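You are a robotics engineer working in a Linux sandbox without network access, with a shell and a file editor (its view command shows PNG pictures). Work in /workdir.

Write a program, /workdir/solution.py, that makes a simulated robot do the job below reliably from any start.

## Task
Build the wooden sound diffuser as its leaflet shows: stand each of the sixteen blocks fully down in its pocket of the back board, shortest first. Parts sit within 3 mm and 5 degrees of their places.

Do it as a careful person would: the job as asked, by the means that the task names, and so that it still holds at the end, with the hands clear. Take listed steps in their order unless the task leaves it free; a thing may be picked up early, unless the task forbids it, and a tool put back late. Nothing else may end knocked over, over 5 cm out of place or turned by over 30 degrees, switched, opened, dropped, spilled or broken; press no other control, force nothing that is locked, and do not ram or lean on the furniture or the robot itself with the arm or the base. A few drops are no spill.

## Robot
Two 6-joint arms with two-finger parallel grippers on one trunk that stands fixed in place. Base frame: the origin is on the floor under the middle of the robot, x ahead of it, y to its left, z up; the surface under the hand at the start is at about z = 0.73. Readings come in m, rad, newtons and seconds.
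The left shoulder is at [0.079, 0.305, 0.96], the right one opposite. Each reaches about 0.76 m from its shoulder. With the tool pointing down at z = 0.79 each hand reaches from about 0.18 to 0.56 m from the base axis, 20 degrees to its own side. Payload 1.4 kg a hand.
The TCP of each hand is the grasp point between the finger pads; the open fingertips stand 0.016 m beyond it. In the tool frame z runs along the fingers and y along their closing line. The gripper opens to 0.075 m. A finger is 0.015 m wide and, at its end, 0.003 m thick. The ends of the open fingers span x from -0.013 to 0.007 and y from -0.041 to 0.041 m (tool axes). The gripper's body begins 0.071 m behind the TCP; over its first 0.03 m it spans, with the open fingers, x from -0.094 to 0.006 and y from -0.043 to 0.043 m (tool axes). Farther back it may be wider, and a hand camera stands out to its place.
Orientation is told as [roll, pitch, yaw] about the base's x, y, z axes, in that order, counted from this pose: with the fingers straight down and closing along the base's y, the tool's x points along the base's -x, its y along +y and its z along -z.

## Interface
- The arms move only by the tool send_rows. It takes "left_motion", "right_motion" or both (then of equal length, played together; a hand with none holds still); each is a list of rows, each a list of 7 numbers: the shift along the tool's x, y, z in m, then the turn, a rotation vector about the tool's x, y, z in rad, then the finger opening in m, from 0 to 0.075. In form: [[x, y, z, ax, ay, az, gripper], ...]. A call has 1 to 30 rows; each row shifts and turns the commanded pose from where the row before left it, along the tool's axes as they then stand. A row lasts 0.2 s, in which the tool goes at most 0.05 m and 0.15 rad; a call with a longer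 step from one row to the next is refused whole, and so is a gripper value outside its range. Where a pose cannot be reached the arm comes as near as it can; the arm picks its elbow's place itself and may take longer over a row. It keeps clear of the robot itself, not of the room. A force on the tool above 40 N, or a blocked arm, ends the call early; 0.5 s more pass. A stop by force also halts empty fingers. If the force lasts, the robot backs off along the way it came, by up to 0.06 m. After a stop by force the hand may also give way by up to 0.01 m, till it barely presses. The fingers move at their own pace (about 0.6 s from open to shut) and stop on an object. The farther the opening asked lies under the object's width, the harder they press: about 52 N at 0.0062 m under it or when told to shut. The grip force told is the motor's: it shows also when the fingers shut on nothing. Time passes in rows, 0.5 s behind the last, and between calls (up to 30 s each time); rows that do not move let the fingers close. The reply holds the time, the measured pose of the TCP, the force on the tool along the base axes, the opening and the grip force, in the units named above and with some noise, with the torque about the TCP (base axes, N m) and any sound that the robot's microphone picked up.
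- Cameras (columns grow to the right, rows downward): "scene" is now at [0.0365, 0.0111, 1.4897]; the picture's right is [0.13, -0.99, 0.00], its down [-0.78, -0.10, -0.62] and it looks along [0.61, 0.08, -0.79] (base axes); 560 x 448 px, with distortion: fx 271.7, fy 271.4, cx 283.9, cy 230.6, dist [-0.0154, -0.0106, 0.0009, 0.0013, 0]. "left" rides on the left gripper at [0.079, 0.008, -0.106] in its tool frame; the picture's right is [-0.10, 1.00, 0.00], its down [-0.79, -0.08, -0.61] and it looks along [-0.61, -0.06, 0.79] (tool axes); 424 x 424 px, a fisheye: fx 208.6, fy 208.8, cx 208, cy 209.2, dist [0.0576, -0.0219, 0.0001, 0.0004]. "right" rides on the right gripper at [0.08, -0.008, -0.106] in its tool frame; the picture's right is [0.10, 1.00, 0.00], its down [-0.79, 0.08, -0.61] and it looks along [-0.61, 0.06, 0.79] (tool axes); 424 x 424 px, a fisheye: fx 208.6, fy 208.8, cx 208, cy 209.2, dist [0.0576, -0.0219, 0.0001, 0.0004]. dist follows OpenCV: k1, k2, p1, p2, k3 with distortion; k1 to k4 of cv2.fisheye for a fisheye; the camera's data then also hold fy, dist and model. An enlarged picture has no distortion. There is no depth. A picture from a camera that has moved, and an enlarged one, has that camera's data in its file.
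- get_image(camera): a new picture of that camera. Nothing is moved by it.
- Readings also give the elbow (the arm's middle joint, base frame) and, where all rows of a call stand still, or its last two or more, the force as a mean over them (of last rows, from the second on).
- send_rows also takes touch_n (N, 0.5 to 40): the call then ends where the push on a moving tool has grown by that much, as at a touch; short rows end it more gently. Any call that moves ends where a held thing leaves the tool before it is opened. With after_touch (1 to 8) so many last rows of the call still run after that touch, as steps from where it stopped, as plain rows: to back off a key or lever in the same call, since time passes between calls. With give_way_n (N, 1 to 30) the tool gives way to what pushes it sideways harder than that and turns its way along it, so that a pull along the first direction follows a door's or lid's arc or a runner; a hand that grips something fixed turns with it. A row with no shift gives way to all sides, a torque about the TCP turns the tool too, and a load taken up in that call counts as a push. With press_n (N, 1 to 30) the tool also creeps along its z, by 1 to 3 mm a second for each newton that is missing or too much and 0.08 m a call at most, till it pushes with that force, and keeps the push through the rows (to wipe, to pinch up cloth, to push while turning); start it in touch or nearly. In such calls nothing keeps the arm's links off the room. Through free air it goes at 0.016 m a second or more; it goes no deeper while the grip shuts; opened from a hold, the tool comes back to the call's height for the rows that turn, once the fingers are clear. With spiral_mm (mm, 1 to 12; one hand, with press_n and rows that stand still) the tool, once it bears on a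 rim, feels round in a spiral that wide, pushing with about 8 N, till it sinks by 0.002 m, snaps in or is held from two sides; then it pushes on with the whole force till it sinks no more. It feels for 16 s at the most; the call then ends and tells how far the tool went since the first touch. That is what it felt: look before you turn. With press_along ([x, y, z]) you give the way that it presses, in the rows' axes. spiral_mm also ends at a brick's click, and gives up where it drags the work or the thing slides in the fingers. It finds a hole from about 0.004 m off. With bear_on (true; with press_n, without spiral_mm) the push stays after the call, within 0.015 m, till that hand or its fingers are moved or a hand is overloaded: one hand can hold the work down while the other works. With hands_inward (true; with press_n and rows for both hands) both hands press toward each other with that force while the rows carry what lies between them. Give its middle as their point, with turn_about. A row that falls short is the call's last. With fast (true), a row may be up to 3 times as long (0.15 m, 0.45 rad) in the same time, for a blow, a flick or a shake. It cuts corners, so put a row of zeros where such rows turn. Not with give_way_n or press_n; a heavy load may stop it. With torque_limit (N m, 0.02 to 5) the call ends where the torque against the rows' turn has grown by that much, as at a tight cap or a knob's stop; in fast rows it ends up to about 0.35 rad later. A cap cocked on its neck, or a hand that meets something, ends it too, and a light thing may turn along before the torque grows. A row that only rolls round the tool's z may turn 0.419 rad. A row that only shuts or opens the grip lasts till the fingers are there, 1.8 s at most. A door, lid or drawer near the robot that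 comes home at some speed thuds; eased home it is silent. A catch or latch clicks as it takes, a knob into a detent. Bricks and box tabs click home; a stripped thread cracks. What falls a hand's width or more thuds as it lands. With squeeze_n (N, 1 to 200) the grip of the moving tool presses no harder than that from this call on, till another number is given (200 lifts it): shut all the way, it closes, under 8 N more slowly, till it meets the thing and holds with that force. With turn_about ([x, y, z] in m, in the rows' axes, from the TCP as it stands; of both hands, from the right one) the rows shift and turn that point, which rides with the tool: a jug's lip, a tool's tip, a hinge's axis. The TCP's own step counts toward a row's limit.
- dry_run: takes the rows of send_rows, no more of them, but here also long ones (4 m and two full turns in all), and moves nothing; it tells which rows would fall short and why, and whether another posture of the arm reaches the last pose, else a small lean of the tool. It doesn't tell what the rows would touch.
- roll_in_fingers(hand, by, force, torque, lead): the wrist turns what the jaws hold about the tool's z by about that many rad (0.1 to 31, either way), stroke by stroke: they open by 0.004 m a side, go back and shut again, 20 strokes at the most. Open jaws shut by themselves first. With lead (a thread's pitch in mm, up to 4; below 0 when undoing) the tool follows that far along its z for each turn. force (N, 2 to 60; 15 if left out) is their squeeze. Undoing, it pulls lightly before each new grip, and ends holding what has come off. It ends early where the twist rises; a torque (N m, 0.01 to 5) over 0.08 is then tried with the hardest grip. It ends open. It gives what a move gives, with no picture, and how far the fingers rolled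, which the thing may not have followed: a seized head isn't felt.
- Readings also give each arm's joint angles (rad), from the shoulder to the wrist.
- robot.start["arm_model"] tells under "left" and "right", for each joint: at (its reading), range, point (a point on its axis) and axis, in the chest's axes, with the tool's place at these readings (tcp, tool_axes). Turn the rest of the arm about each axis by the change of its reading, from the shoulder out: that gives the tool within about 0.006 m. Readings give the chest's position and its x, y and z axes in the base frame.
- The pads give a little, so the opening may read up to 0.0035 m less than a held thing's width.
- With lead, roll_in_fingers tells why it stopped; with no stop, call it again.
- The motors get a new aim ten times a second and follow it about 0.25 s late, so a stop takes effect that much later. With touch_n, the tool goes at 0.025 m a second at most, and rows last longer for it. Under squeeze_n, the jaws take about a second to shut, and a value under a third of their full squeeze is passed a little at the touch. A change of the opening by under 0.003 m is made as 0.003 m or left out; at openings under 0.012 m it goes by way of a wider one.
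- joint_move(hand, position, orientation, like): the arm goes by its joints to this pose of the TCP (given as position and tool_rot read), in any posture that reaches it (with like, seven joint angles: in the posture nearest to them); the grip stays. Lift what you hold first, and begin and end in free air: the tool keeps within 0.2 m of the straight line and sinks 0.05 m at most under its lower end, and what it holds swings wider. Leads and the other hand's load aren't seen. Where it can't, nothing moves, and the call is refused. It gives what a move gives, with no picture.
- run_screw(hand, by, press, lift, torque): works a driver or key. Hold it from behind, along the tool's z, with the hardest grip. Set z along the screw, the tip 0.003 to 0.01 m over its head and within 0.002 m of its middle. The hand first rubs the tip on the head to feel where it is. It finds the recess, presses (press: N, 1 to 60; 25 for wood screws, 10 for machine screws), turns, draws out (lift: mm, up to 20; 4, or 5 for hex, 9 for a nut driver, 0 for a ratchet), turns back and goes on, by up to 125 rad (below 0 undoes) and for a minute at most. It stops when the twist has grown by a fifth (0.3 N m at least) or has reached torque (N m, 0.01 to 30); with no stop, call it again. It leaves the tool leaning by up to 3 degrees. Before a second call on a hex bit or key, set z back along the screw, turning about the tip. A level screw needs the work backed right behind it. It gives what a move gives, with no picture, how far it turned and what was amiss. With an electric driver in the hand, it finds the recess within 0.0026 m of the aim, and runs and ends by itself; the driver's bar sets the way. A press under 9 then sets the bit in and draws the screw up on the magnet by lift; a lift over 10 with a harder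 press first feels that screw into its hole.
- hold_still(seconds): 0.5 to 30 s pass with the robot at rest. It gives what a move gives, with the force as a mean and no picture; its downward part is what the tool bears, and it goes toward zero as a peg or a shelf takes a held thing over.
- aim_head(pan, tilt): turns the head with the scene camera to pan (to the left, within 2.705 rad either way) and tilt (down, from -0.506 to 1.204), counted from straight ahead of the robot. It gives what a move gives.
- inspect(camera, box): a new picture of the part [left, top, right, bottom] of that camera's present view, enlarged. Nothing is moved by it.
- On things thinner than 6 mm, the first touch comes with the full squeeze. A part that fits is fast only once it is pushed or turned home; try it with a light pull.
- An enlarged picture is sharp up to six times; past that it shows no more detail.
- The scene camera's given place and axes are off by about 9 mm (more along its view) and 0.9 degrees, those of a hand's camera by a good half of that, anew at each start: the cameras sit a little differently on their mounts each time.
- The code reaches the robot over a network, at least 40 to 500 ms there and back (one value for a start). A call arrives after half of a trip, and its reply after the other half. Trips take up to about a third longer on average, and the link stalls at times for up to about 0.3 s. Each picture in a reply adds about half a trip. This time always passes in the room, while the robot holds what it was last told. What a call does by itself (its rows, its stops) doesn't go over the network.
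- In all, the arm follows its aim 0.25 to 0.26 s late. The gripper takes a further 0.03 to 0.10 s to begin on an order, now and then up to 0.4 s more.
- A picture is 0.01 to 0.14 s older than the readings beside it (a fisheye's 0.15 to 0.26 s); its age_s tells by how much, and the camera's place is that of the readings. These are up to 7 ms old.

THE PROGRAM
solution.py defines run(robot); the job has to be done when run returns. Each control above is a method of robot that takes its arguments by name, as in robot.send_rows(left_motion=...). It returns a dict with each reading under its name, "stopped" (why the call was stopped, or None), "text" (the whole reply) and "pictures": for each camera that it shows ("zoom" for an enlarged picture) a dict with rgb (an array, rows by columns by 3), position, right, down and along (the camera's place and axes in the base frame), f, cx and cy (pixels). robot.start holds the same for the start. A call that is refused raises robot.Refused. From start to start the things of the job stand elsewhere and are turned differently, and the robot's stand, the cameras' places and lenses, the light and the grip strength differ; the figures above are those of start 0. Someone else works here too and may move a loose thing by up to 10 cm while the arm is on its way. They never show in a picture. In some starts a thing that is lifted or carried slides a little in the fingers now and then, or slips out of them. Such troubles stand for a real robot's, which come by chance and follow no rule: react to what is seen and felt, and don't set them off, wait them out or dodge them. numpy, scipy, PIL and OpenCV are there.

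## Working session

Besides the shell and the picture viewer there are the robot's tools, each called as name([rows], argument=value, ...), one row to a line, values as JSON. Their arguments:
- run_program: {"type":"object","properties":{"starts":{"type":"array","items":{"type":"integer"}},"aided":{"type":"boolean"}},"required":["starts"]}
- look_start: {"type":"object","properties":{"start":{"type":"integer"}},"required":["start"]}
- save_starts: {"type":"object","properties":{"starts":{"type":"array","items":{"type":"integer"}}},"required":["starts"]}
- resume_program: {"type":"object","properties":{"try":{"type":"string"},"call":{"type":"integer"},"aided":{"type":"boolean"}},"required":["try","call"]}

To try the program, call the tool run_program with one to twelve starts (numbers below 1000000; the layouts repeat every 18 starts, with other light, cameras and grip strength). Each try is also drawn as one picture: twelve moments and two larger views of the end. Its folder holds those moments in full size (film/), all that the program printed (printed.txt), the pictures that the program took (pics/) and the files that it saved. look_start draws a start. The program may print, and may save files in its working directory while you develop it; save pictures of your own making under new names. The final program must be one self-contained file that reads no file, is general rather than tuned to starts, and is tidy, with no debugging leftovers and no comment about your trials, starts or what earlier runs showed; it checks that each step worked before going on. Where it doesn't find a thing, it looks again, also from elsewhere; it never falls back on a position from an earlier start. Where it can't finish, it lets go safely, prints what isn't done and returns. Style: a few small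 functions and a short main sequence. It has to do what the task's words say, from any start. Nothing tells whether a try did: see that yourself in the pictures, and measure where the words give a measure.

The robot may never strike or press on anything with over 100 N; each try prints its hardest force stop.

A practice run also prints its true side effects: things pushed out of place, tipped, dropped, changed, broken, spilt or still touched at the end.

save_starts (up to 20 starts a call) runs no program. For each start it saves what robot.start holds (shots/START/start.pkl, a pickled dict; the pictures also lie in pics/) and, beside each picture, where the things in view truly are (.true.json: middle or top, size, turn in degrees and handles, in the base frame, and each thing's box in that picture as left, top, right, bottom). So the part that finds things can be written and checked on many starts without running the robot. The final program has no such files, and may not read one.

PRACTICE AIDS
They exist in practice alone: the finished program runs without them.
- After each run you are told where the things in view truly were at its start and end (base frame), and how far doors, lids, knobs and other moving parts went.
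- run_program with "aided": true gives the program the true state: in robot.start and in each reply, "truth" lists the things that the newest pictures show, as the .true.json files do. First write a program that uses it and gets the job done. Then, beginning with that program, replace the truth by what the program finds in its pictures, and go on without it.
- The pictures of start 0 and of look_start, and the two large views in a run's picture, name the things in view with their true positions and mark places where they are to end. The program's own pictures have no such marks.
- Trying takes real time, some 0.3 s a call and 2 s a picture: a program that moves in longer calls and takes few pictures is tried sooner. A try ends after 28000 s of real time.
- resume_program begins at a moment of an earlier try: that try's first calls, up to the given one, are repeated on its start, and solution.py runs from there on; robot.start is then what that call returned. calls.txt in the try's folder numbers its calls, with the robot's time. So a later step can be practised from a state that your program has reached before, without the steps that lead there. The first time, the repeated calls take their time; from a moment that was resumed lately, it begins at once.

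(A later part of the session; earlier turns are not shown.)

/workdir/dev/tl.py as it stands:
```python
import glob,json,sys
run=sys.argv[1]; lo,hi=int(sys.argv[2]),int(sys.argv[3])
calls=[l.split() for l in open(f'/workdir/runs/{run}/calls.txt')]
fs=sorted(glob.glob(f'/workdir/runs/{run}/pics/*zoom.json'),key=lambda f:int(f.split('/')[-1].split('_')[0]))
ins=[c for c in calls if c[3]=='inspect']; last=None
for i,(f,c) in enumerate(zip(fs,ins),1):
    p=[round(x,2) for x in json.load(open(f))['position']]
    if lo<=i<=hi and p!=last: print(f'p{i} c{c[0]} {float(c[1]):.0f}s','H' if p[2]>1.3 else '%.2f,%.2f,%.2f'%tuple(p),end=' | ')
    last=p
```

run_program(starts=[639,640,641,642,644,646,652,661,663,665,668,671])

```text
start 639: the program ran to its end; ended at 983 s after 638 calls; force stops 0; side effects: none; picture: runs/047_start639/film.png
truly, at the start (base frame, m): pale diffuser block middle [0.629, -0.182, 0.745], turned 57.0 degrees; pale diffuser block middle [0.425, 0.113, 0.745], turned -79.0 degrees; pale diffuser block middle [0.336, 0.185, 0.745], turned 86.0 degrees; pale diffuser block middle [0.638, -0.107, 0.745], turned 40.0 degrees; orange diffuser block middle [0.318, 0.121, 0.755], turned 52.0 degrees; orange diffuser block middle [0.481, -0.291, 0.755], turned 84.0 degrees; orange diffuser block middle [0.542, -0.217, 0.755], turned -128.0 degrees; orange diffuser block middle [0.614, -0.021, 0.755], turned 3.0 degrees; teal diffuser block middle [0.487, 0.112, 0.765], turned -99.0 degrees; teal diffuser block middle [0.399, -0.216, 0.765], turned -173.0 degrees; teal diffuser block middle [0.4, -0.287, 0.765], turned -49.0 degrees; teal diffuser block middle [0.618, 0.071, 0.765], turned -172.0 degrees; dark diffuser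 block middle [0.466, -0.204, 0.775], turned -102.0 degrees; dark diffuser block middle [0.535, 0.202, 0.775], turned 13.0 degrees; dark diffuser block middle [0.405, 0.193, 0.775], turned 100.0 degrees; dark diffuser block middle [0.612, -0.305, 0.775], turned 87.0 degrees
truly, at the end (base frame, m): pale diffuser block middle [0.448, -0.024, 0.76], turned 90.0 degrees; pale diffuser block middle [0.538, -0.114, 0.76], turned 0.0 degrees; pale diffuser block middle [0.403, -0.069, 0.76], turned 90.0 degrees; pale diffuser block middle [0.493, 0.02, 0.76], turned 0.0 degrees; orange diffuser block middle [0.493, -0.114, 0.77], turned 0.0 degrees; orange diffuser block middle [0.403, 0.02, 0.77], turned -90.0 degrees; orange diffuser block middle [0.448, -0.069, 0.77], turned 0.0 degrees; orange diffuser block middle [0.538, -0.024, 0.77], turned 0.0 degrees; teal diffuser block middle [0.448, 0.02, 0.78], turned 0.0 degrees; teal diffuser block middle [0.493, -0.024, 0.78], turned -90.0 degrees; teal diffuser block middle [0.538, -0.069, 0.78], turned 0.0 degrees; teal diffuser block middle [0.403, -0.114, 0.78], turned 90.0 degrees; dark diffuser block middle [0.448, -0.114, 0.79], turned -90.0 degrees; dark diffuser block middle [0.538, 0.02, 0.79], turned 0.0 degrees; dark diffuser block middle [0.404, -0.024, 0.79], turned 0.0 degrees; dark diffuser block middle [0.493, -0.069, 0.79], turned 89.0 degrees
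All sixteen blocks are in their pockets.

start 640: the program ran to its end; ended at 1170 s after 883 calls; force stops 0; side effects: none; picture: runs/047_start640/film.png
truly, at the start (base frame, m): pale diffuser block middle [0.514, -0.21, 0.745], turned -87.0 degrees; pale diffuser block middle [0.596, -0.061, 0.745], turned 27.0 degrees; pale diffuser block middle [0.338, 0.194, 0.745], turned 111.0 degrees; pale diffuser block middle [0.577, -0.179, 0.745], turned -157.0 degrees; orange diffuser block middle [0.427, 0.126, 0.755], turned -160.0 degrees; orange diffuser block middle [0.421, -0.197, 0.755], turned 24.0 degrees; orange diffuser block middle [0.283, -0.313, 0.755], turned 92.0 degrees; orange diffuser block middle [0.551, -0.274, 0.755], turned -119.0 degrees; teal diffuser block middle [0.602, 0.204, 0.765], turned -88.0 degrees; teal diffuser block middle [0.284, -0.208, 0.765], turned -62.0 degrees; teal diffuser block middle [0.39, -0.328, 0.765], turned -68.0 degrees; teal diffuser block middle [0.583, 0.083, 0.765], turned -74.0 degrees; dark diffuser block middle [0.461, -0.308, 0.775], turned -84.0 degrees; dark diffuser block middle [0.423, 0.204, 0.775], turned 142.0 degrees; dark diffuser block middle [0.528, 0.183, 0.775], turned 179.0 degrees; dark diffuser block middle [0.5, 0.114, 0.775], turned 55.0 degrees
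truly, at the end (base frame, m): pale diffuser block middle [0.487, -0.114, 0.76], turned 180.0 degrees; pale diffuser block middle [0.398, -0.025, 0.76], turned 0.0 degrees; pale diffuser block middle [0.442, 0.02, 0.76], turned 90.0 degrees; pale diffuser block middle [0.353, -0.069, 0.76], turned 179.0 degrees; orange diffuser block middle [0.427, 0.126, 0.755], turned -160.0 degrees; orange diffuser block middle [0.442, -0.114, 0.77], turned 89.0 degrees; orange diffuser block middle [0.353, 0.02, 0.77], turned -90.0 degrees; orange diffuser block middle [0.487, -0.025, 0.77], turned -91.0 degrees; teal diffuser block middle [0.602, 0.204, 0.765], turned -88.0 degrees; teal diffuser block middle [0.284, -0.208, 0.765], turned -62.0 degrees; teal diffuser block middle [0.39, -0.328, 0.765], turned -68.0 degrees; teal diffuser block middle [0.583, 0.083, 0.765], turned -74.0 degrees; dark diffuser block middle [0.461, -0.308, 0.775], turned -84.0 degrees; dark diffuser block middle [0.423, 0.204, 0.775], turned 142.0 degrees; dark diffuser block middle [0.528, 0.183, 0.775], turned 179.0 degrees; dark diffuser block middle [0.5, 0.114, 0.775], turned 55.0 degrees
Not done: pockets still empty: orange 1, teal 4, dark 4

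start 641: the program ran to its end; ended at 1037 s after 622 calls; force stops 0; side effects: none; picture: runs/047_start641/film.png
truly, at the start (base frame, m): pale diffuser block middle [0.455, -0.196, 0.745], turned -22.0 degrees; pale diffuser block middle [0.285, 0.128, 0.745], turned 19.0 degrees; pale diffuser block middle [0.649, 0.191, 0.745], turned 162.0 degrees; pale diffuser block middle [0.579, -0.158, 0.745], turned -167.0 degrees; orange diffuser block middle [0.578, -0.063, 0.755], turned 163.0 degrees; orange diffuser block middle [0.536, -0.271, 0.755], turned -72.0 degrees; orange diffuser block middle [0.322, -0.315, 0.755], turned 55.0 degrees; orange diffuser block middle [0.34, 0.194, 0.755], turned 87.0 degrees; teal diffuser block middle [0.403, 0.209, 0.765], turned 109.0 degrees; teal diffuser block middle [0.285, -0.235, 0.765], turned -80.0 degrees; teal diffuser block middle [0.459, -0.271, 0.765], turned 32.0 degrees; teal diffuser block middle [0.578, 0.076, 0.765], turned -53.0 degrees; dark diffuser block middle [0.576, -0.337, 0.775], turned -6.0 degrees; dark diffuser block middle [0.493, 0.198, 0.775], turned -61.0 degrees; dark diffuser block middle [0.371, 0.123, 0.775], turned -92.0 degrees; dark diffuser block middle [0.478, 0.122, 0.775], turned -167.0 degrees
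truly, at the end (base frame, m): pale diffuser block middle [0.353, -0.07, 0.76], turned -90.0 degrees; pale diffuser block middle [0.398, -0.025, 0.76], turned 91.0 degrees; pale diffuser block middle [0.442, 0.02, 0.76], turned 180.0 degrees; pale diffuser block middle [0.487, -0.115, 0.76], turned 180.0 degrees; orange diffuser block middle [0.487, -0.025, 0.77], turned -180.0 degrees; orange diffuser block middle [0.397, -0.069, 0.77], turned 90.0 degrees; orange diffuser block middle [0.442, -0.114, 0.77], turned 90.0 degrees; orange diffuser block middle [0.353, 0.02, 0.77], turned 89.0 degrees; teal diffuser block middle [0.398, 0.02, 0.78], turned 90.0 degrees; teal diffuser block middle [0.353, -0.114, 0.78], turned -91.0 degrees; teal diffuser block middle [0.488, -0.069, 0.78], turned 90.0 degrees; teal diffuser block middle [0.443, -0.025, 0.78], turned -90.0 degrees; dark diffuser block middle [0.443, -0.07, 0.79], turned 0.0 degrees; dark diffuser block middle [0.398, -0.115, 0.79], turned -90.0 degrees; dark diffuser block middle [0.353, -0.025, 0.79], turned 179.0 degrees; dark diffuser block middle [0.487, 0.02, 0.79], turned 180.0 degrees
All sixteen blocks are in their pockets.

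start 642: the program ran to its end; ended at 1036 s after 630 calls; force stops 0; side effects: none; picture: runs/047_start642/film.png
truly, at the start (base frame, m): pale diffuser block middle [0.382, -0.229, 0.745], turned 117.0 degrees; pale diffuser block middle [0.371, 0.2, 0.745], turned -88.0 degrees; pale diffuser block middle [0.243, 0.207, 0.745], turned 42.0 degrees; pale diffuser block middle [0.535, -0.146, 0.745], turned 142.0 degrees; orange diffuser block middle [0.498, 0.121, 0.755], turned -72.0 degrees; orange diffuser block middle [0.249, -0.312, 0.755], turned 46.0 degrees; orange diffuser block middle [0.522, -0.32, 0.755], turned 95.0 degrees; orange diffuser block middle [0.536, 0.02, 0.755], turned 65.0 degrees; teal diffuser block middle [0.518, 0.206, 0.765], turned 30.0 degrees; teal diffuser block middle [0.256, -0.215, 0.765], turned 102.0 degrees; teal diffuser block middle [0.399, -0.33, 0.765], turned -108.0 degrees; teal diffuser block middle [0.387, 0.139, 0.765], turned 92.0 degrees; dark diffuser block middle [0.494, -0.252, 0.775], turned -173.0 degrees; dark diffuser block middle [0.324, 0.123, 0.775], turned -103.0 degrees; dark diffuser block middle [0.228, 0.13, 0.775], turned -91.0 degrees; dark diffuser block middle [0.544, -0.052, 0.775], turned -82.0 degrees
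truly, at the end (base frame, m): pale diffuser block middle [0.437, -0.114, 0.76], turned 180.0 degrees; pale diffuser block middle [0.393, 0.02, 0.76], turned 180.0 degrees; pale diffuser block middle [0.348, -0.025, 0.76], turned -90.0 degrees; pale diffuser block middle [0.303, -0.069, 0.76], turned 180.0 degrees; orange diffuser block middle [0.437, -0.025, 0.77], turned 0.0 degrees; orange diffuser block middle [0.348, -0.069, 0.77], turned 180.0 degrees; orange diffuser block middle [0.392, -0.114, 0.77], turned 180.0 degrees; orange diffuser block middle [0.303, 0.02, 0.77], turned 0.0 degrees; teal diffuser block middle [0.348, 0.02, 0.78], turned 0.0 degrees; teal diffuser block middle [0.437, -0.069, 0.78], turned -180.0 degrees; teal diffuser block middle [0.393, -0.024, 0.78], turned 180.0 degrees; teal diffuser block middle [0.303, -0.114, 0.78], turned 0.0 degrees; dark diffuser block middle [0.393, -0.069, 0.79], turned 179.0 degrees; dark diffuser block middle [0.437, 0.02, 0.79], turned -90.0 degrees; dark diffuser block middle [0.303, -0.024, 0.79], turned -180.0 degrees; dark diffuser block middle [0.348, -0.114, 0.79], turned 0.0 degrees
Trying anew: the block turns between the fingers.
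Trying anew: the block turns between the fingers.
All sixteen blocks are in their pockets.

start 644: the program ran to its end; ended at 1247 s after 619 calls; force stops 0; side effects: none; picture: runs/047_start644/film.png
truly, at the start (base frame, m): pale diffuser block middle [0.384, -0.2, 0.745], turned -86.0 degrees; pale diffuser block middle [0.268, 0.197, 0.745], turned 70.0 degrees; pale diffuser block middle [0.311, 0.112, 0.745], turned -109.0 degrees; pale diffuser block middle [0.456, -0.2, 0.745], turned 118.0 degrees; orange diffuser block middle [0.51, 0.18, 0.755], turned -62.0 degrees; orange diffuser block middle [0.432, -0.314, 0.755], turned 0.0 degrees; orange diffuser block middle [0.305, -0.362, 0.755], turned 46.0 degrees; orange diffuser block middle [0.491, 0.114, 0.755], turned -176.0 degrees; teal diffuser block middle [0.617, 0.214, 0.765], turned 8.0 degrees; teal diffuser block middle [0.574, -0.295, 0.765], turned 113.0 degrees; teal diffuser block middle [0.306, -0.224, 0.765], turned -162.0 degrees; teal diffuser block middle [0.583, -0.015, 0.765], turned 77.0 degrees; dark diffuser block middle [0.5, -0.286, 0.775], turned -4.0 degrees; dark diffuser block middle [0.425, 0.201, 0.775], turned -146.0 degrees; dark diffuser block middle [0.407, 0.116, 0.775], turned 169.0 degrees; dark diffuser block middle [0.557, -0.222, 0.775], turned 61.0 degrees
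truly, at the end (base frame, m): pale diffuser block middle [0.488, -0.114, 0.76], turned -90.0 degrees; pale diffuser block middle [0.398, -0.024, 0.76], turned 90.0 degrees; pale diffuser block middle [0.443, 0.021, 0.76], turned -90.0 degrees; pale diffuser block middle [0.353, -0.069, 0.76], turned -89.0 degrees; orange diffuser block middle [0.398, -0.069, 0.77], turned -91.0 degrees; orange diffuser block middle [0.443, -0.114, 0.77], turned 0.0 degrees; orange diffuser block middle [0.488, -0.024, 0.77], turned 90.0 degrees; orange diffuser block middle [0.353, 0.02, 0.77], turned 89.0 degrees; teal diffuser block middle [0.353, -0.114, 0.78], turned -90.0 degrees; teal diffuser block middle [0.488, -0.069, 0.78], turned -90.0 degrees; teal diffuser block middle [0.443, -0.024, 0.78], turned -179.0 degrees; teal diffuser block middle [0.398, 0.02, 0.78], turned 90.0 degrees; dark diffuser block middle [0.398, -0.114, 0.79], turned 0.0 degrees; dark diffuser block middle [0.353, -0.024, 0.79], turned 179.0 degrees; dark diffuser block middle [0.487, 0.02, 0.79], turned -180.0 degrees; dark diffuser block middle [0.443, -0.07, 0.79], turned 90.0 degrees
All sixteen blocks are in their pockets.

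start 646: the program ran to its end; ended at 1538 s after 1083 calls; force stops 0; side effects: wd teal0 on the floor; picture: runs/047_start646/film.png
truly, at the start (base frame, m): pale diffuser block middle [0.455, -0.311, 0.745], turned -179.0 degrees; pale diffuser block middle [0.557, 0.12, 0.745], turned 87.0 degrees; pale diffuser block middle [0.507, 0.204, 0.745], turned -145.0 degrees; pale diffuser block middle [0.638, -0.133, 0.745], turned -63.0 degrees; orange diffuser block middle [0.347, 0.121, 0.755], turned 176.0 degrees; orange diffuser block middle [0.56, -0.252, 0.755], turned -89.0 degrees; orange diffuser block middle [0.376, -0.224, 0.755], turned -119.0 degrees; orange diffuser block middle [0.622, -0.034, 0.755], turned -113.0 degrees; teal diffuser block middle [0.623, 0.123, 0.765], turned 19.0 degrees; teal diffuser block middle [0.496, -0.214, 0.765], turned -12.0 degrees; teal diffuser block middle [0.38, -0.312, 0.765], turned -127.0 degrees; teal diffuser block middle [0.413, 0.204, 0.765], turned 159.0 degrees; dark diffuser block middle [0.578, -0.316, 0.775], turned -37.0 degrees; dark diffuser block middle [0.486, 0.129, 0.775], turned 145.0 degrees; dark diffuser block middle [0.41, 0.127, 0.775], turned -72.0 degrees; dark diffuser block middle [0.705, -0.325, 0.775], turned -23.0 degrees
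truly, at the end (base frame, m): pale diffuser block middle [0.402, -0.07, 0.76], turned 180.0 degrees; pale diffuser block middle [0.491, 0.021, 0.76], turned 90.0 degrees; pale diffuser block middle [0.447, -0.025, 0.76], turned 90.0 degrees; pale diffuser block middle [0.536, -0.114, 0.76], turned -90.0 degrees; orange diffuser block middle [0.447, -0.07, 0.77], turned -179.0 degrees; orange diffuser block middle [0.492, -0.115, 0.77], turned 0.0 degrees; orange diffuser block middle [0.402, 0.02, 0.77], turned -90.0 degrees; orange diffuser block middle [0.536, -0.025, 0.77], turned -90.0 degrees; teal diffuser block middle [1.114, 0.73, 0.02], turned 111.0 degrees; teal diffuser block middle [0.492, -0.056, 0.777], turned -90.0 degrees; teal diffuser block middle [0.536, -0.07, 0.78], turned -180.0 degrees; teal diffuser block middle [0.446, 0.02, 0.78], turned 90.0 degrees; dark diffuser block middle [0.578, -0.316, 0.775], turned -37.0 degrees; dark diffuser block middle [0.486, 0.129, 0.775], turned 145.0 degrees; dark diffuser block middle [0.41, 0.127, 0.775], turned -72.0 degrees; dark diffuser block middle [0.705, -0.325, 0.775], turned -23.0 degrees
Trying anew: stopped in row 29 (left hand): the held thing left the tool; the commanded pose is now the measured one.
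Trying anew: stopped in row 1 (right hand): the held thing left the tool; the commanded pose is now the measured one.
Not done: pockets still empty: teal 2, dark 4

start 652: the program ran to its end; ended at 2775 s after 1645 calls; force stops 0; side effects: none; picture: runs/047_start652/film.png
truly, at the start (base frame, m): pale diffuser block middle [0.344, -0.193, 0.745], turned -12.0 degrees; pale diffuser block middle [0.474, 0.177, 0.745], turned 137.0 degrees; pale diffuser block middle [0.315, 0.114, 0.745], turned -38.0 degrees; pale diffuser block middle [0.476, -0.212, 0.745], turned -31.0 degrees; orange diffuser block middle [0.383, 0.12, 0.755], turned -91.0 degrees; orange diffuser block middle [0.182, -0.228, 0.755], turned -156.0 degrees; orange diffuser block middle [0.185, -0.373, 0.755], turned 0.0 degrees; orange diffuser block middle [0.488, 0.011, 0.755], turned -90.0 degrees; teal diffuser block middle [0.477, -0.085, 0.765], turned 156.0 degrees; teal diffuser block middle [0.504, -0.301, 0.765], turned 82.0 degrees; teal diffuser block middle [0.253, -0.206, 0.765], turned -138.0 degrees; teal diffuser block middle [0.477, 0.094, 0.765], turned 132.0 degrees; dark diffuser block middle [0.248, -0.331, 0.775], turned 111.0 degrees; dark diffuser block middle [0.387, 0.185, 0.775], turned -88.0 degrees; dark diffuser block middle [0.234, 0.143, 0.775], turned -19.0 degrees; dark diffuser block middle [0.411, -0.264, 0.775], turned -179.0 degrees
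truly, at the end (base frame, m): pale diffuser block middle [0.253, -0.069, 0.76], turned 0.0 degrees; pale diffuser block middle [0.297, -0.025, 0.76], turned 90.0 degrees; pale diffuser block middle [0.343, 0.02, 0.76], turned -90.0 degrees; pale diffuser block middle [0.387, -0.115, 0.76], turned -90.0 degrees; orange diffuser block middle [0.354, 0.113, 0.75], turned -91.0 degrees; orange diffuser block middle [0.343, -0.114, 0.77], turned -90.0 degrees; orange diffuser block middle [0.253, 0.02, 0.77], turned 90.0 degrees; orange diffuser block middle [0.388, -0.025, 0.77], turned -90.0 degrees; teal diffuser block middle [0.477, -0.085, 0.765], turned 156.0 degrees; teal diffuser block middle [0.504, -0.301, 0.765], turned 82.0 degrees; teal diffuser block middle [0.324, -0.285, 0.765], turned -180.0 degrees; teal diffuser block middle [0.477, 0.094, 0.765], turned 132.0 degrees; dark diffuser block middle [0.291, -0.206, 0.775], turned 120.0 degrees; dark diffuser block middle [0.387, 0.185, 0.775], turned -88.0 degrees; dark diffuser block middle [0.234, 0.143, 0.775], turned -19.0 degrees; dark diffuser block middle [0.411, -0.264, 0.775], turned -179.0 degrees
Not done: pockets still empty: orange 1, teal 4, dark 4

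start 661: the program ran to its end; ended at 1008 s after 643 calls; force stops 0; side effects: none; picture: runs/047_start661/film.png
truly, at the start (base frame, m): pale diffuser block middle [0.307, -0.293, 0.745], turned 172.0 degrees; pale diffuser block middle [0.424, 0.132, 0.745], turned -91.0 degrees; pale diffuser block middle [0.361, 0.184, 0.745], turned 167.0 degrees; pale diffuser block middle [0.591, 0.17, 0.745], turned -163.0 degrees; orange diffuser block middle [0.522, 0.156, 0.755], turned -29.0 degrees; orange diffuser block middle [0.61, -0.336, 0.755], turned -90.0 degrees; orange diffuser block middle [0.505, -0.304, 0.755], turned -14.0 degrees; orange diffuser block middle [0.592, -0.007, 0.755], turned -89.0 degrees; teal diffuser block middle [0.432, 0.199, 0.765], turned 21.0 degrees; teal diffuser block middle [0.585, -0.075, 0.765], turned 164.0 degrees; teal diffuser block middle [0.563, -0.161, 0.765], turned -102.0 degrees; teal diffuser block middle [0.586, 0.083, 0.765], turned -66.0 degrees; dark diffuser block middle [0.378, -0.207, 0.775], turned 116.0 degrees; dark diffuser block middle [0.287, 0.118, 0.775], turned 155.0 degrees; dark diffuser block middle [0.356, 0.113, 0.775], turned -86.0 degrees; dark diffuser block middle [0.491, -0.209, 0.775], turned -90.0 degrees
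truly, at the end (base frame, m): pale diffuser block middle [0.353, -0.07, 0.76], turned 90.0 degrees; pale diffuser block middle [0.488, -0.114, 0.76], turned -180.0 degrees; pale diffuser block middle [0.398, -0.025, 0.76], turned 90.0 degrees; pale diffuser block middle [0.443, 0.02, 0.76], turned -89.0 degrees; orange diffuser block middle [0.353, 0.02, 0.77], turned 0.0 degrees; orange diffuser block middle [0.398, -0.07, 0.77], turned 0.0 degrees; orange diffuser block middle [0.442, -0.114, 0.77], turned -90.0 degrees; orange diffuser block middle [0.488, -0.025, 0.77], turned -90.0 degrees; teal diffuser block middle [0.353, -0.114, 0.78], turned -90.0 degrees; teal diffuser block middle [0.442, -0.025, 0.78], turned 180.0 degrees; teal diffuser block middle [0.488, -0.069, 0.78], turned -90.0 degrees; teal diffuser block middle [0.398, 0.02, 0.78], turned 0.0 degrees; dark diffuser block middle [0.398, -0.114, 0.79], turned 90.0 degrees; dark diffuser block middle [0.353, -0.025, 0.79], turned 90.0 degrees; dark diffuser block middle [0.488, 0.02, 0.79], turned -90.0 degrees; dark diffuser block middle [0.443, -0.069, 0.79], turned -90.0 degrees
All sixteen blocks are in their pockets.

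start 663: the program ran to its end; ended at 1003 s after 564 calls; force stops 0; side effects: none; picture: runs/047_start663/film.png
truly, at the start (base frame, m): pale diffuser block middle [0.352, -0.144, 0.745], turned -82.0 degrees; pale diffuser block middle [0.359, 0.25, 0.745], turned -34.0 degrees; pale diffuser block middle [0.284, 0.226, 0.745], turned 117.0 degrees; pale diffuser block middle [0.233, -0.171, 0.745], turned 3.0 degrees; orange diffuser block middle [0.49, 0.244, 0.755], turned 33.0 degrees; orange diffuser block middle [0.386, -0.233, 0.755], turned 136.0 degrees; orange diffuser block middle [0.189, -0.258, 0.755], turned -10.0 degrees; orange diffuser block middle [0.473, 0.004, 0.755], turned 140.0 degrees; teal diffuser block middle [0.412, 0.169, 0.765], turned -30.0 degrees; teal diffuser block middle [0.491, -0.108, 0.765], turned 155.0 degrees; teal diffuser block middle [0.29, -0.227, 0.765], turned 87.0 degrees; teal diffuser block middle [0.491, 0.126, 0.765], turned 155.0 degrees; dark diffuser block middle [0.48, -0.188, 0.775], turned 49.0 degrees; dark diffuser block middle [0.333, 0.156, 0.775], turned 133.0 degrees; dark diffuser block middle [0.197, 0.182, 0.775], turned -25.0 degrees; dark diffuser block middle [0.482, -0.276, 0.775], turned 142.0 degrees
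truly, at the end (base frame, m): pale diffuser block middle [0.253, -0.019, 0.76], turned -90.0 degrees; pale diffuser block middle [0.388, -0.064, 0.76], turned -90.0 degrees; pale diffuser block middle [0.342, 0.071, 0.76], turned 90.0 degrees; pale diffuser block middle [0.298, 0.026, 0.76], turned 0.0 degrees; orange diffuser block middle [0.343, -0.064, 0.77], turned -1.0 degrees; orange diffuser block middle [0.253, 0.071, 0.77], turned -90.0 degrees; orange diffuser block middle [0.298, -0.019, 0.77], turned 90.0 degrees; orange diffuser block middle [0.387, 0.025, 0.77], turned -180.0 degrees; teal diffuser block middle [0.253, -0.064, 0.78], turned -90.0 degrees; teal diffuser block middle [0.343, 0.026, 0.78], turned 90.0 degrees; teal diffuser block middle [0.387, -0.019, 0.78], turned 90.0 degrees; teal diffuser block middle [0.298, 0.07, 0.78], turned 180.0 degrees; dark diffuser block middle [0.298, -0.064, 0.79], turned 0.0 degrees; dark diffuser block middle [0.387, 0.07, 0.79], turned 180.0 degrees; dark diffuser block middle [0.343, -0.019, 0.79], turned 0.0 degrees; dark diffuser block middle [0.253, 0.026, 0.79], turned -90.0 degrees
All sixteen blocks are in their pockets.

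start 665: the program ran to its end; ended at 842 s after 547 calls; force stops 0; side effects: none; picture: runs/047_start665/film.png
truly, at the start (base frame, m): pale diffuser block middle [0.409, -0.206, 0.745], turned -84.0 degrees; pale diffuser block middle [0.329, 0.153, 0.745], turned -179.0 degrees; pale diffuser block middle [0.199, 0.214, 0.745], turned 0.0 degrees; pale diffuser block middle [0.49, -0.33, 0.745], turned 74.0 degrees; orange diffuser block middle [0.483, 0.036, 0.755], turned -155.0 degrees; orange diffuser block middle [0.255, -0.321, 0.755], turned 63.0 degrees; orange diffuser block middle [0.491, -0.26, 0.755], turned -137.0 degrees; orange diffuser block middle [0.493, 0.143, 0.755], turned 96.0 degrees; teal diffuser block middle [0.397, 0.13, 0.765], turned -98.0 degrees; teal diffuser block middle [0.356, -0.294, 0.765], turned 34.0 degrees; teal diffuser block middle [0.26, -0.235, 0.765], turned -5.0 degrees; teal diffuser block middle [0.456, 0.204, 0.765], turned -7.0 degrees; dark diffuser block middle [0.338, -0.216, 0.775], turned -96.0 degrees; dark diffuser block middle [0.483, -0.092, 0.775], turned 120.0 degrees; dark diffuser block middle [0.259, 0.134, 0.775], turned 170.0 degrees; dark diffuser block middle [0.483, -0.163, 0.775], turned -65.0 degrees
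truly, at the end (base frame, m): pale diffuser block middle [0.388, -0.114, 0.76], turned -90.0 degrees; pale diffuser block middle [0.343, 0.02, 0.76], turned 89.0 degrees; pale diffuser block middle [0.298, -0.025, 0.76], turned 0.0 degrees; pale diffuser block middle [0.253, -0.069, 0.76], turned 90.0 degrees; orange diffuser block middle [0.388, -0.024, 0.77], turned -180.0 degrees; orange diffuser block middle [0.253, 0.02, 0.77], turned 90.0 degrees; orange diffuser block middle [0.342, -0.114, 0.77], turned -90.0 degrees; orange diffuser block middle [0.298, -0.07, 0.77], turned 89.0 degrees; teal diffuser block middle [0.298, 0.02, 0.78], turned -91.0 degrees; teal diffuser block middle [0.343, -0.025, 0.78], turned 91.0 degrees; teal diffuser block middle [0.387, -0.07, 0.78], turned 90.0 degrees; teal diffuser block middle [0.253, -0.114, 0.78], turned -90.0 degrees; dark diffuser block middle [0.343, -0.069, 0.79], turned 0.0 degrees; dark diffuser block middle [0.388, 0.02, 0.79], turned 90.0 degrees; dark diffuser block middle [0.253, -0.025, 0.79], turned 90.0 degrees; dark diffuser block middle [0.298, -0.114, 0.79], turned 0.0 degrees
All sixteen blocks are in their pockets.

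start 668: the program ran to its end; ended at 983 s after 559 calls; force stops 0; side effects: none; picture: runs/047_start668/film.png
truly, at the start (base frame, m): pale diffuser block middle [0.576, -0.211, 0.745], turned 51.0 degrees; pale diffuser block middle [0.398, 0.113, 0.745], turned 101.0 degrees; pale diffuser block middle [0.587, 0.103, 0.745], turned -160.0 degrees; pale diffuser block middle [0.59, -0.318, 0.745], turned -164.0 degrees; orange diffuser block middle [0.476, 0.185, 0.755], turned -71.0 degrees; orange diffuser block middle [0.462, -0.213, 0.755], turned 164.0 degrees; orange diffuser block middle [0.326, -0.32, 0.755], turned 143.0 degrees; orange diffuser block middle [0.373, 0.205, 0.755], turned 32.0 degrees; teal diffuser block middle [0.581, 0.0, 0.765], turned 51.0 degrees; teal diffuser block middle [0.378, -0.228, 0.765], turned 175.0 degrees; teal diffuser block middle [0.298, -0.247, 0.765], turned -53.0 degrees; teal diffuser block middle [0.503, 0.112, 0.765], turned 3.0 degrees; dark diffuser block middle [0.429, -0.311, 0.775], turned -15.0 degrees; dark diffuser block middle [0.275, 0.12, 0.775], turned -173.0 degrees; dark diffuser block middle [0.266, 0.194, 0.775], turned 179.0 degrees; dark diffuser block middle [0.585, -0.085, 0.775], turned -91.0 degrees
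truly, at the end (base frame, m): pale diffuser block middle [0.488, -0.114, 0.76], turned 0.0 degrees; pale diffuser block middle [0.398, -0.025, 0.76], turned 90.0 degrees; pale diffuser block middle [0.443, 0.02, 0.76], turned -180.0 degrees; pale diffuser block middle [0.353, -0.07, 0.76], turned 1.0 degrees; orange diffuser block middle [0.487, -0.025, 0.77], turned 0.0 degrees; orange diffuser block middle [0.398, -0.069, 0.77], turned -90.0 degrees; orange diffuser block middle [0.443, -0.114, 0.77], turned -180.0 degrees; orange diffuser block middle [0.353, 0.02, 0.77], turned 0.0 degrees; teal diffuser block middle [0.443, -0.025, 0.78], turned 90.0 degrees; teal diffuser block middle [0.488, -0.069, 0.78], turned -90.0 degrees; teal diffuser block middle [0.353, -0.114, 0.78], turned -90.0 degrees; teal diffuser block middle [0.398, 0.02, 0.78], turned 0.0 degrees; dark diffuser block middle [0.443, -0.069, 0.79], turned 0.0 degrees; dark diffuser block middle [0.353, -0.025, 0.79], turned 180.0 degrees; dark diffuser block middle [0.488, 0.02, 0.79], turned -89.0 degrees; dark diffuser block middle [0.398, -0.114, 0.79], turned -89.0 degrees
All sixteen blocks are in their pockets.

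start 671: the program ran to its end; ended at 1108 s after 653 calls; force stops 0; side effects: none; picture: runs/047_start671/film.png
truly, at the start (base frame, m): pale diffuser block middle [0.508, -0.295, 0.745], turned -60.0 degrees; pale diffuser block middle [0.574, 0.223, 0.745], turned 75.0 degrees; pale diffuser block middle [0.358, 0.205, 0.745], turned -104.0 degrees; pale diffuser block middle [0.597, -0.168, 0.745], turned -97.0 degrees; orange diffuser block middle [0.566, 0.002, 0.755], turned 174.0 degrees; orange diffuser block middle [0.292, -0.37, 0.755], turned -105.0 degrees; orange diffuser block middle [0.3, -0.217, 0.755], turned -162.0 degrees; orange diffuser block middle [0.589, -0.238, 0.755], turned -112.0 degrees; teal diffuser block middle [0.487, 0.113, 0.765], turned -81.0 degrees; teal diffuser block middle [0.404, -0.32, 0.765], turned -71.0 degrees; teal diffuser block middle [0.292, -0.299, 0.765], turned 32.0 degrees; teal diffuser block middle [0.588, 0.097, 0.765], turned 132.0 degrees; dark diffuser block middle [0.432, -0.233, 0.775], turned -106.0 degrees; dark diffuser block middle [0.452, 0.209, 0.775], turned -87.0 degrees; dark diffuser block middle [0.286, 0.117, 0.775], turned 84.0 degrees; dark diffuser block middle [0.589, -0.081, 0.775], turned -122.0 degrees
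truly, at the end (base frame, m): pale diffuser block middle [0.353, -0.069, 0.76], turned 0.0 degrees; pale diffuser block middle [0.443, 0.02, 0.76], turned 90.0 degrees; pale diffuser block middle [0.398, -0.025, 0.76], turned -90.0 degrees; pale diffuser block middle [0.488, -0.114, 0.76], turned -90.0 degrees; orange diffuser block middle [0.398, -0.07, 0.77], turned 90.0 degrees; orange diffuser block middle [0.443, -0.114, 0.77], turned -180.0 degrees; orange diffuser block middle [0.353, 0.021, 0.77], turned 0.0 degrees; orange diffuser block middle [0.488, -0.024, 0.77], turned -90.0 degrees; teal diffuser block middle [0.398, 0.02, 0.78], turned -91.0 degrees; teal diffuser block middle [0.488, -0.069, 0.78], turned 0.0 degrees; teal diffuser block middle [0.443, -0.024, 0.78], turned -180.0 degrees; teal diffuser block middle [0.353, -0.114, 0.78], turned 90.0 degrees; dark diffuser block middle [0.443, -0.069, 0.79], turned -90.0 degrees; dark diffuser block middle [0.353, -0.025, 0.79], turned -180.0 degrees; dark diffuser block middle [0.398, -0.114, 0.79], turned 0.0 degrees; dark diffuser block middle [0.488, 0.021, 0.79], turned 180.0 degrees
All sixteen blocks are in their pockets.
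```

```bash
cd /workdir; cat src/c_things.py
```

```text
# ---------------------------------------------------------------- board and leaflet in pictures

WOOD = np.array((140, 115, 76))
SHEET = frame(turn=(0, -np.pi / 3, 0))
SHEET_HALF = np.array((0.15, 0.212, 0.002))
MAP_MIDDLE, MAP_PITCH = np.array((0.066, -0.126, 0)), 0.0206
INKS = np.array([(0, 0.1, 0.55), (0.5, 0.25, 0.1), (-0.6, -0.15, 0), (0.1, -0.2, -0.65)])


def tints(rgb):
    """How red, how yellow and how light each colour is."""
    r, g, b = np.moveaxis(np.log(rgb + 8), -1, 0)
    return r - g, g - b, (r + g + b) / 3


def balance(view, board):
    """The gains that give the board's border its usual colour."""
    border = apply(board, pieces(square(0, 0.096), 12).mean(1))
    return WOOD / np.median(view.colours(border[view.shows(border)]), axis=0)


def find_board(view, near, spread, yaws):
    """The board's pose in the picture, or None."""
    xs, ys = (np.arange(-spread, spread, 0.009) + middle for middle in near)
    slack = (0.01, 0.01, 0.02, 0.03, 0.03, 0.1)
    pose, score = view.locate(RIM_EDGES, placings(xs, ys, RIM, yaws), slack, 0.01, RIM_SIGNS)
    return pose if score > 0.7 else None


def find_plate(view):
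    """The pose in which the picture shows the robot's base frame, from the edge of its dark plate."""
    edge = pieces(np.array([[(PLATE_EDGE, side, PLATE_TOP) for side in (-0.22, 0.22)]]), 44)
    poses = frame(np.outer(np.arange(-0.036, 0.036, 0.001), (1, 0, 0)))
    light = tints(view.colours(apply(poses, edge.mean(1))))[2].mean(1)
    rise = light[4:] - light[:-4]
    return view.fit(edge, poses[4 + (rise > 0.4 * rise.max()).argmax()], (0.01, *[1e-5] * 4, 0.03), 0.007)[0]


def find_leaflet(view, board):
    """The leaflet that leans behind the board, as a thin box, or None."""
    rim = square((1, 0, 0), 1) * SHEET_HALF
    cells = [square(MAP_MIDDLE + centre * MAP_PITCH / PITCH, MAP_PITCH / 2) for centre in POCKETS]
    edges = apply(SHEET, np.concatenate([pieces(rim, 16), *cells]))
    poses = placings(board[0, 3] + np.arange(0.12, 0.36, 0.008), board[1, 3] + np.arange(-0.2, 0.2, 0.008),
                     TABLE, np.arange(-0.3, 0.3, 0.04))
    pose, score = view.locate(edges, poses, (0.01, 0.01, 0.005, 1e-5, 0.01, 0.15), 0.008)
    return Box(pose @ SHEET @ frame((SHEET_HALF[0], 0, 0)), SHEET_HALF) if score > 0.5 else None


def read_map(view, leaflet, boxes):
    """The kind of block for each pocket, as the leaflet's view from above shows it, or None."""
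    spots = POCKETS[:, None] * MAP_PITCH / PITCH + grid(*[np.linspace(-0.006, 0.006, 4)] * 2, [0])
    spots = apply(leaflet.pose, spots + MAP_MIDDLE - (SHEET_HALF[0], 0, 0))
    shown = view.shows(spots, grown(boxes, 0.002))
    seen = shown.any(1)
    if seen.sum() < 15:
        return None
    cells = (np.array(tints(view.colours(spots))) * shown).sum(2).T / np.maximum(shown.sum(1), 1)[:, None]
    cost = norm((cells - cells[seen].mean(0))[:, None] - INKS, axis=2) * seen[:, None]
    kinds = linear_sum_assignment(cost.repeat(4, axis=1))[1] // 4
    return list(kinds) if (cost[range(16), kinds] <= cost.min(1)).all() else None


# ---------------------------------------------------------------- blocks in pictures

Block = namedtuple("Block", "pose half kind")
Sighting = namedtuple("Sighting", "block score shown edges")
DOUBTFUL, LIKELY, SURE = 0.42, 0.67, 0.8  # scores of a sighting
BLOCK_PIECES, BLOCK_SIDES = pieces(CUBE_EDGES, 4), np.repeat(CUBE_EDGES.mean(1), 4, axis=0)
BLOCK_SKIN = np.concatenate([np.roll(grid((-1, 1), (-0.6, 0, 0.6), (-0.6, 0, 0.6)), i, 1) for i in range(3)])
BLOCK_SHELL = np.array([point for point in grid(*[np.linspace(-1, 1, 7)] * 3) if abs(point).max() == 1])
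UPRIGHT = yawed(np.radians(np.arange(0, 90, 10)))
LYING = yawed(np.radians(np.arange(0, 180, 10))) @ frame(turn=(np.pi / 2, 0, 0))
TUMBLED = np.concatenate([yawed(yaw) @ frame(turn=(tilt, 0, 0)) @ yawed(np.arange(7) * np.pi / 14)
                          for tilt in np.linspace(0, np.pi / 2, 8)
                          for yaw in np.linspace(0, 2 * np.pi, int(28 * np.sin(tilt)) + 1, endpoint=False)])


def make_block(kind, pose):
    return Block(pose, np.array((WIDTH, WIDTH, HEIGHTS[kind])) / 2, kind)


def on_table(block):
    """The block laid flat on the table, on the face that is lowest now."""
    up = block.pose[:3, :3] @ np.eye(3)[abs(block.pose[2, :3]).argmax()]
    pose = frame(turn=Rotation.align_vectors([(0, 0, np.sign(up[2]))], [up])[0].as_rotvec()) @ block.pose
    pose[:3, 3] = *block.pose[:2, 3], TABLE + abs(pose[2, :3]) @ block.half
    return block._replace(pose=pose)


def apart(block, other):
    """How far the corners of a block are from those of another."""
    return norm(apply(other.pose - block.pose, CORNERS * block.half), axis=1).max()


def is_flat(block, within=0.001):
    return apart(block, on_table(block)) < within


def is_upright(block):
    return abs(block.pose[2, 2]) > 0.999


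def coloured(rgb, kind):
    red, yellow, light = tints(rgb)
    return [(abs(red - 0.14) < 0.2) & (abs(yellow - 0.34) < 0.3) & (light > 3.4),
            (red > 0.3) & (yellow > 0.25) & (yellow + 0.7 * light > 3.3),
            red < -0.1,
            (red > 0.55 * yellow) & (yellow < 0.65) & (light < 4.7)][kind]


def outline(view, block, boxes):
    """The pieces of a block's chamfered edges that should be in view."""
    beyond = (BLOCK_SIDES * apply(inv(block.pose), view.pose[:3, 3]) - block.half) * abs(BLOCK_SIDES)
    faces = beyond > 0
    insets = np.where(faces.sum(1, keepdims=True) == 2, 0.5, faces == (beyond.sum(1, keepdims=True) > -CHAMFER))
    edges = (BLOCK_PIECES * block.half - CHAMFER * (insets * BLOCK_SIDES)[:, None])[faces.any(1)]
    return edges[view.shows(apply(block.pose, edges), boxes).all(1)]


def refit(view, block, boxes, slack=None):
    """The block as the picture shows it, how well it agrees and how much of it is in view. A flat one stays flat."""
    flat, up = is_flat(block), abs(block.pose[2, :3]) > 0.9
    if slack is None:
        slack = np.r_[0.005 * ~up, 0.15 * up] + 1e-5 if flat else np.repeat((0.005, 0.1), 3)
    for span in (0.005, 0.002):
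        pose, agree = view.fit(outline(view, block, boxes), block.pose, slack, span)
        block = block._replace(pose=pose)
    top = apply(pose, BLOCK_SKIN[np.trunc(BLOCK_SKIN) @ pose[2, :3] > 0.57] * block.half)
    shown = view.shows(top, boxes)
    colour = coloured(view.colours(top[shown]), block.kind).sum() / max(shown.sum(), 1)
    edges = agree.sum() / (len(agree) + 3)
    score = edges * np.clip(colour / 0.75, 0.65, 1)  # glare can wash the colour out
    return Sighting(on_table(block) if flat else block, score, min(len(agree) / 32, shown.mean()), edges)


def score_of(sighting):
    return sighting.score


def refit_widely(view, block, boxes, stances=None):
    """The same for a block that may be a finger's width from where it was thought to be, or in another stance."""
    steps = np.linspace(-0.012, 0.012, 9)
    if stances is None:
        stances = yawed(np.linspace(-0.2, 0.2, 5)) @ frame(-block.pose[:3, 3]) @ block.pose
    else:
        block = on_table(block._replace(pose=frame(block.pose[:3, 3]) @ stances[0]))
    poses = ranked(view, block.kind, block.pose[:3, 3] + grid(steps, steps, [0]), stances, [], 0.002)
    return max((refit(view, block._replace(pose=pose), boxes) for pose in poses[:6]), key=score_of)


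def ranked(view, kind, spots, stances, boxes, blur):
    """All poses of a block at these spots, the likeliest first."""
    poses, half = (frame(spots)[:, None] @ stances).reshape(-1, 4, 4), make_block(kind, None).half
    if not len(poses):
        return poses
    eyes = ((view.pose[:3, 3] - poses[:, None, :3, 3]) @ poses[:, :3, :3])
    facing = (CUBE_EDGES.mean(1) * eyes > half).any(-1).repeat(2, axis=1)
    return poses[np.argsort(-view.scan(pieces(CUBE_EDGES, 2) * half, poses, blur, facing, boxes))]


def convincing(sighting, boxes, overlap):
    body = apply(sighting.block.pose, BLOCK_SHELL * (sighting.block.half - overlap))
    return sighting.score > LIKELY and sighting.shown > 0.55 and not any(inside(body, box).any() for box in boxes)


def search_flat(view, kind, stances, area, boxes):
    """What looks like blocks of a kind that rest flat on the table, the best first."""
    rise = abs(stances[0, 2, :3]) @ make_block(kind, None).half
    spots = grid(np.arange(*area[0], 0.003), np.arange(*area[1], 0.003), [TABLE + rise])
    probes = spots[:, None] + grid((-0.01, 0.01), (-0.01, 0.01), [rise])
    right = coloured(view.colours(probes), kind)
    spots, probes, right = (array[right.any(1)] for array in (spots, probes, right))
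    shown = view.shows(probes, boxes)
    keep = (right & shown).any(1) & (right | ~shown).all(1)
    for box in grown(boxes, 0.012):
        keep &= ~inside(spots - (0, 0, rise - 0.014), box)
    poses, found = ranked(view, kind, spots[keep], stances, boxes, 0.0015), []
    for _ in range(14):
        if len(poses):
            others = boxes + [sighting.block for sighting in found]
            sighting = refit(view, make_block(kind, poses[0]), others)
            good = convincing(sighting, others, 0.002)
            found += [sighting] * bool(good)
            poses = poses[norm(poses[:, :2, 3] - poses[0, :2, 3], axis=1) > (0.03 if good else 0.008)]
    return sorted(found, key=score_of, reverse=True)


def settle(view, block, boxes, relief):
    """Slides a tumbled block along the line of sight till it rests on something, and fits it there."""
    ray = block.pose[:3, 3] - view.pose[:3, 3]
    poses = frame(np.outer(np.linspace(0.06, -0.06, 61), ray)) @ block.pose
    sunk = shortfall(apply(poses, BLOCK_SHELL * (block.half - 0.002)), relief)
    block = block._replace(pose=poses[np.maximum(sunk, -0.002).argmin()])
    free = refit(view, block, boxes, np.repeat((0.001, 0.1), 3))
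    flat = refit(view, on_table(free.block), boxes)
    return flat if is_flat(free.block, 0.008) and flat.score > free.score - 0.1 else free


def search_tumbled(view, kind, spot, boxes, relief):
    """The best fits of a block in any pose near a spot."""
    steps = np.linspace(-0.018, 0.018, 9)
    spots = spot + grid(steps, steps, [0]) @ view.pose[:3, :3].T
    poses = ranked(view, kind, spots[coloured(view.colours(spots), kind)], TUMBLED, [], 0.002)
    fits = sorted((refit(view, make_block(kind, pose), boxes) for pose in poses[:30]), key=score_of)
    return [settle(view, fit.block, boxes, relief) for fit in fits[-4:]]


def suspects(view, kind, area, boxes, relief, weight):
    """Spots at which a kind's colour shows and no known thing does, the strongest first."""
    sign, scale = view.blank(np.float32(coloured(view.rgb, kind)), boxes) * weight, view.scale((0.42, 0, TABLE))
    spots = grid(np.arange(*area[0], 0.004), np.arange(*area[1], 0.004), [0.02])
    spots[:, 2] += cv2.blur(relief, (15, 15))[cell_of(spots)]
    strength = view.sample(cv2.GaussianBlur(sign, (0, 0), 0.014 * scale), view.pixels(spots))
    strength *= view.shows(spots, [ROBOT_PLATE])
    for _ in range(8):
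        if strength.max() > 0.12:
            spot = spots[strength.argmax()]
            strength[norm(view.pixels(spots) - view.pixels(spot), axis=1) < 0.03 * view.scale(spot)] = 0
            yield spot
```

```bash
cd /workdir && python dev/tl.py 047_start640 1 400; echo; cat dev/pm.py
```

```text
p1 c5 7s H | p8 c13 18s 0.27,0.09,0.99 | p9 c15 20s 0.36,0.04,1.01 | p11 c20 30s 0.27,-0.16,0.99 | p12 c22 32s 0.36,-0.11,1.01 | p14 c26 38s H | p16 c29 43s 0.28,0.19,1.04 | p25 c41 60s 0.28,-0.29,1.04 | p34 c53 76s 0.28,0.22,1.03 | p43 c65 91s 0.28,-0.32,1.02 | p48 c73 102s 0.35,0.13,1.02 | p57 c85 118s 0.40,-0.25,0.95 | p59 c88 121s 0.36,-0.23,1.02 | p68 c100 135s 0.35,0.26,1.02 | p77 c112 150s 0.35,-0.35,1.02 | p86 c124 163s 0.30,0.21,1.05 | p95 c136 177s 0.30,-0.30,1.05 | p104 c148 190s 0.23,0.46,1.13 | p105 c150 192s 0.23,0.34,1.13 | p106 c152 194s 0.23,0.40,1.13 | p107 c154 197s 0.35,0.46,1.08 | p108 c156 200s 0.35,0.34,1.09 | p109 c158 202s 0.35,0.40,1.09 | p110 c162 208s 0.23,-0.49,1.14 | p111 c164 211s 0.23,-0.37,1.14 | p112 c166 213s 0.23,-0.43,1.13 | p113 c168 216s 0.35,-0.49,1.09 | p114 c170 218s 0.35,-0.37,1.09 | p115 c172 220s 0.35,-0.43,1.09 | p116 c176 228s 0.23,0.15,0.94 | p117 c178 231s 0.23,0.16,0.87 | p118 c182 238s 0.23,0.16,0.86 | p119 c184 242s 0.34,0.03,0.89 | p121 c187 244s 0.33,0.03,0.87 | p122 c195 259s 0.33,0.03,0.85 | p123 c199 265s 0.33,0.03,0.89 | p124 c203 272s H | p126 c206 277s 0.48,-0.22,0.94 | p127 c208 280s 0.48,-0.24,0.87 | p128 c212 287s 0.48,-0.23,0.86 | p129 c214 292s 0.24,-0.08,0.88 | p131 c217 294s 0.24,-0.08,0.87 | p132 c224 307s 0.24,-0.08,0.85 | p133 c228 313s 0.24,-0.08,0.89 | p134 c232 321s H | p136 c235 326s 0.52,-0.32,0.95 | p137 c237 330s 0.53,-0.32,0.87 | p139 c243 343s 0.39,-0.13,0.89 | p141 c246 345s 0.39,-0.12,0.88 | p142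 c252 356s 0.38,-0.12,0.86 | p143 c256 362s 0.39,-0.12,0.90 | p144 c260 369s H | p146 c263 374s 0.49,-0.12,0.92 | p147 c265 378s 0.49,-0.13,0.85 | p148 c269 384s 0.49,-0.13,0.84 | p149 c271 388s 0.27,-0.03,0.87 | p151 c274 391s 0.27,-0.03,0.85 | p152 c279 400s 0.27,-0.03,0.87 | p154 c282 403s 0.27,-0.03,0.85 | p155 c288 414s 0.27,-0.03,0.83 | p156 c292 420s 0.28,-0.03,0.87 | p157 c296 427s H | p159 c299 432s 0.38,-0.11,0.96 | p160 c301 435s 0.38,-0.11,0.90 | p161 c305 442s 0.38,-0.11,0.89 | p162 c307 447s 0.35,-0.12,0.92 | p164 c310 450s 0.35,-0.12,0.90 | p165 c316 461s 0.34,-0.12,0.91 | p167 c319 463s 0.35,-0.12,0.90 | p168 c323 470s 0.35,-0.12,0.88 | p169 c327 476s 0.35,-0.12,0.92 | p170 c331 483s H | p172 c334 487s 0.28,-0.22,0.96 | p173 c336 490s 0.28,-0.21,0.89 | p175 c343 508s 0.36,-0.08,0.92 | p177 c346 511s 0.36,-0.08,0.89 | p178 c353 524s 0.36,-0.08,0.87 | p179 c357 530s 0.36,-0.08,0.91 | p180 c361 537s H | p182 c364 542s 0.45,-0.22,0.94 | p183 c366 545s 0.45,-0.23,0.88 | p184 c370 552s 0.45,-0.23,0.87 | p185 c372 557s 0.38,-0.04,0.90 | p187 c375 559s 0.38,-0.03,0.88 | p188 c379 566s 0.38,-0.03,0.86 | p189 c383 572s 0.38,-0.03,0.90 | p190 c387 580s H | p198 c396 588s 0.36,-0.20,0.98 | p207 c406 597s 0.39,-0.20,0.98 | p216 c416 606s 0.34,-0.23,0.99 | p225 c426 615s 0.39,-0.23,0.96 | p231 c435 628s 0.27,0.19,1.04 | p240 c447 644s 0.28,-0.29,1.04 | p249 c459 660s 0.27,0.22,1.02 | p254 c467 671s 0.28,-0.31,1.03 | p258 c474 681s 0.35,0.13,1.01 | p267 c486 697s 0.35,-0.23,1.02 | p276 c498 712s 0.35,0.26,1.02 | p285 c510 727s 0.35,-0.35,1.02 | p294 c522 741s 0.30,0.21,1.05 | p303 c534 754s 0.30,-0.30,1.06 | p312 c545 764s H | p319 c553 773s 0.36,-0.21,0.98 | p327 c562 782s 0.38,-0.20,0.99 | p336 c572 792s 0.33,-0.23,0.99 | p345 c582 802s 0.39,-0.21,0.97 | p353 c591 810s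 0.34,-0.18,0.98 | p361 c602 825s 0.28,0.19,1.03 | p370 c614 842s 0.28,-0.29,1.04 | p379 c626 858s 0.27,0.22,1.03 | p384 c634 869s 0.28,-0.31,1.03 | p393 c646 882s 0.35,0.13,1.02 | 
import sys,cv2,glob,numpy as np
cols,size=int(sys.argv[1]),int(sys.argv[2]); ims=[]
for a in sys.argv[3:]:
    run,n=a.split(':'); fs=sorted(glob.glob(f'/workdir/runs/{run}/pics/*zoom.png'),key=lambda f:int(f.split('/')[-1].split('_')[0])); im=cv2.imread(fs[int(n)-1]); im=(255*(im/255.)**.7).astype(np.uint8)
    f=size/max(im.shape[:2]); im=cv2.resize(im,None,fx=f,fy=f,interpolation=cv2.INTER_AREA); o=np.zeros((size,size,3),np.uint8); o[:im.shape[0],:im.shape[1]]=im[:size,:size]
    cv2.putText(o,a[9:],(5,16),0,.55,(0,255,255),1); ims.append(o)
ims+=[ims[0]*0]*(-len(ims)%cols)
cv2.imwrite('/workdir/dev/z.png',np.vstack([np.hstack(ims[i:i+cols]) for i in range(0,len(ims),cols)]))
```

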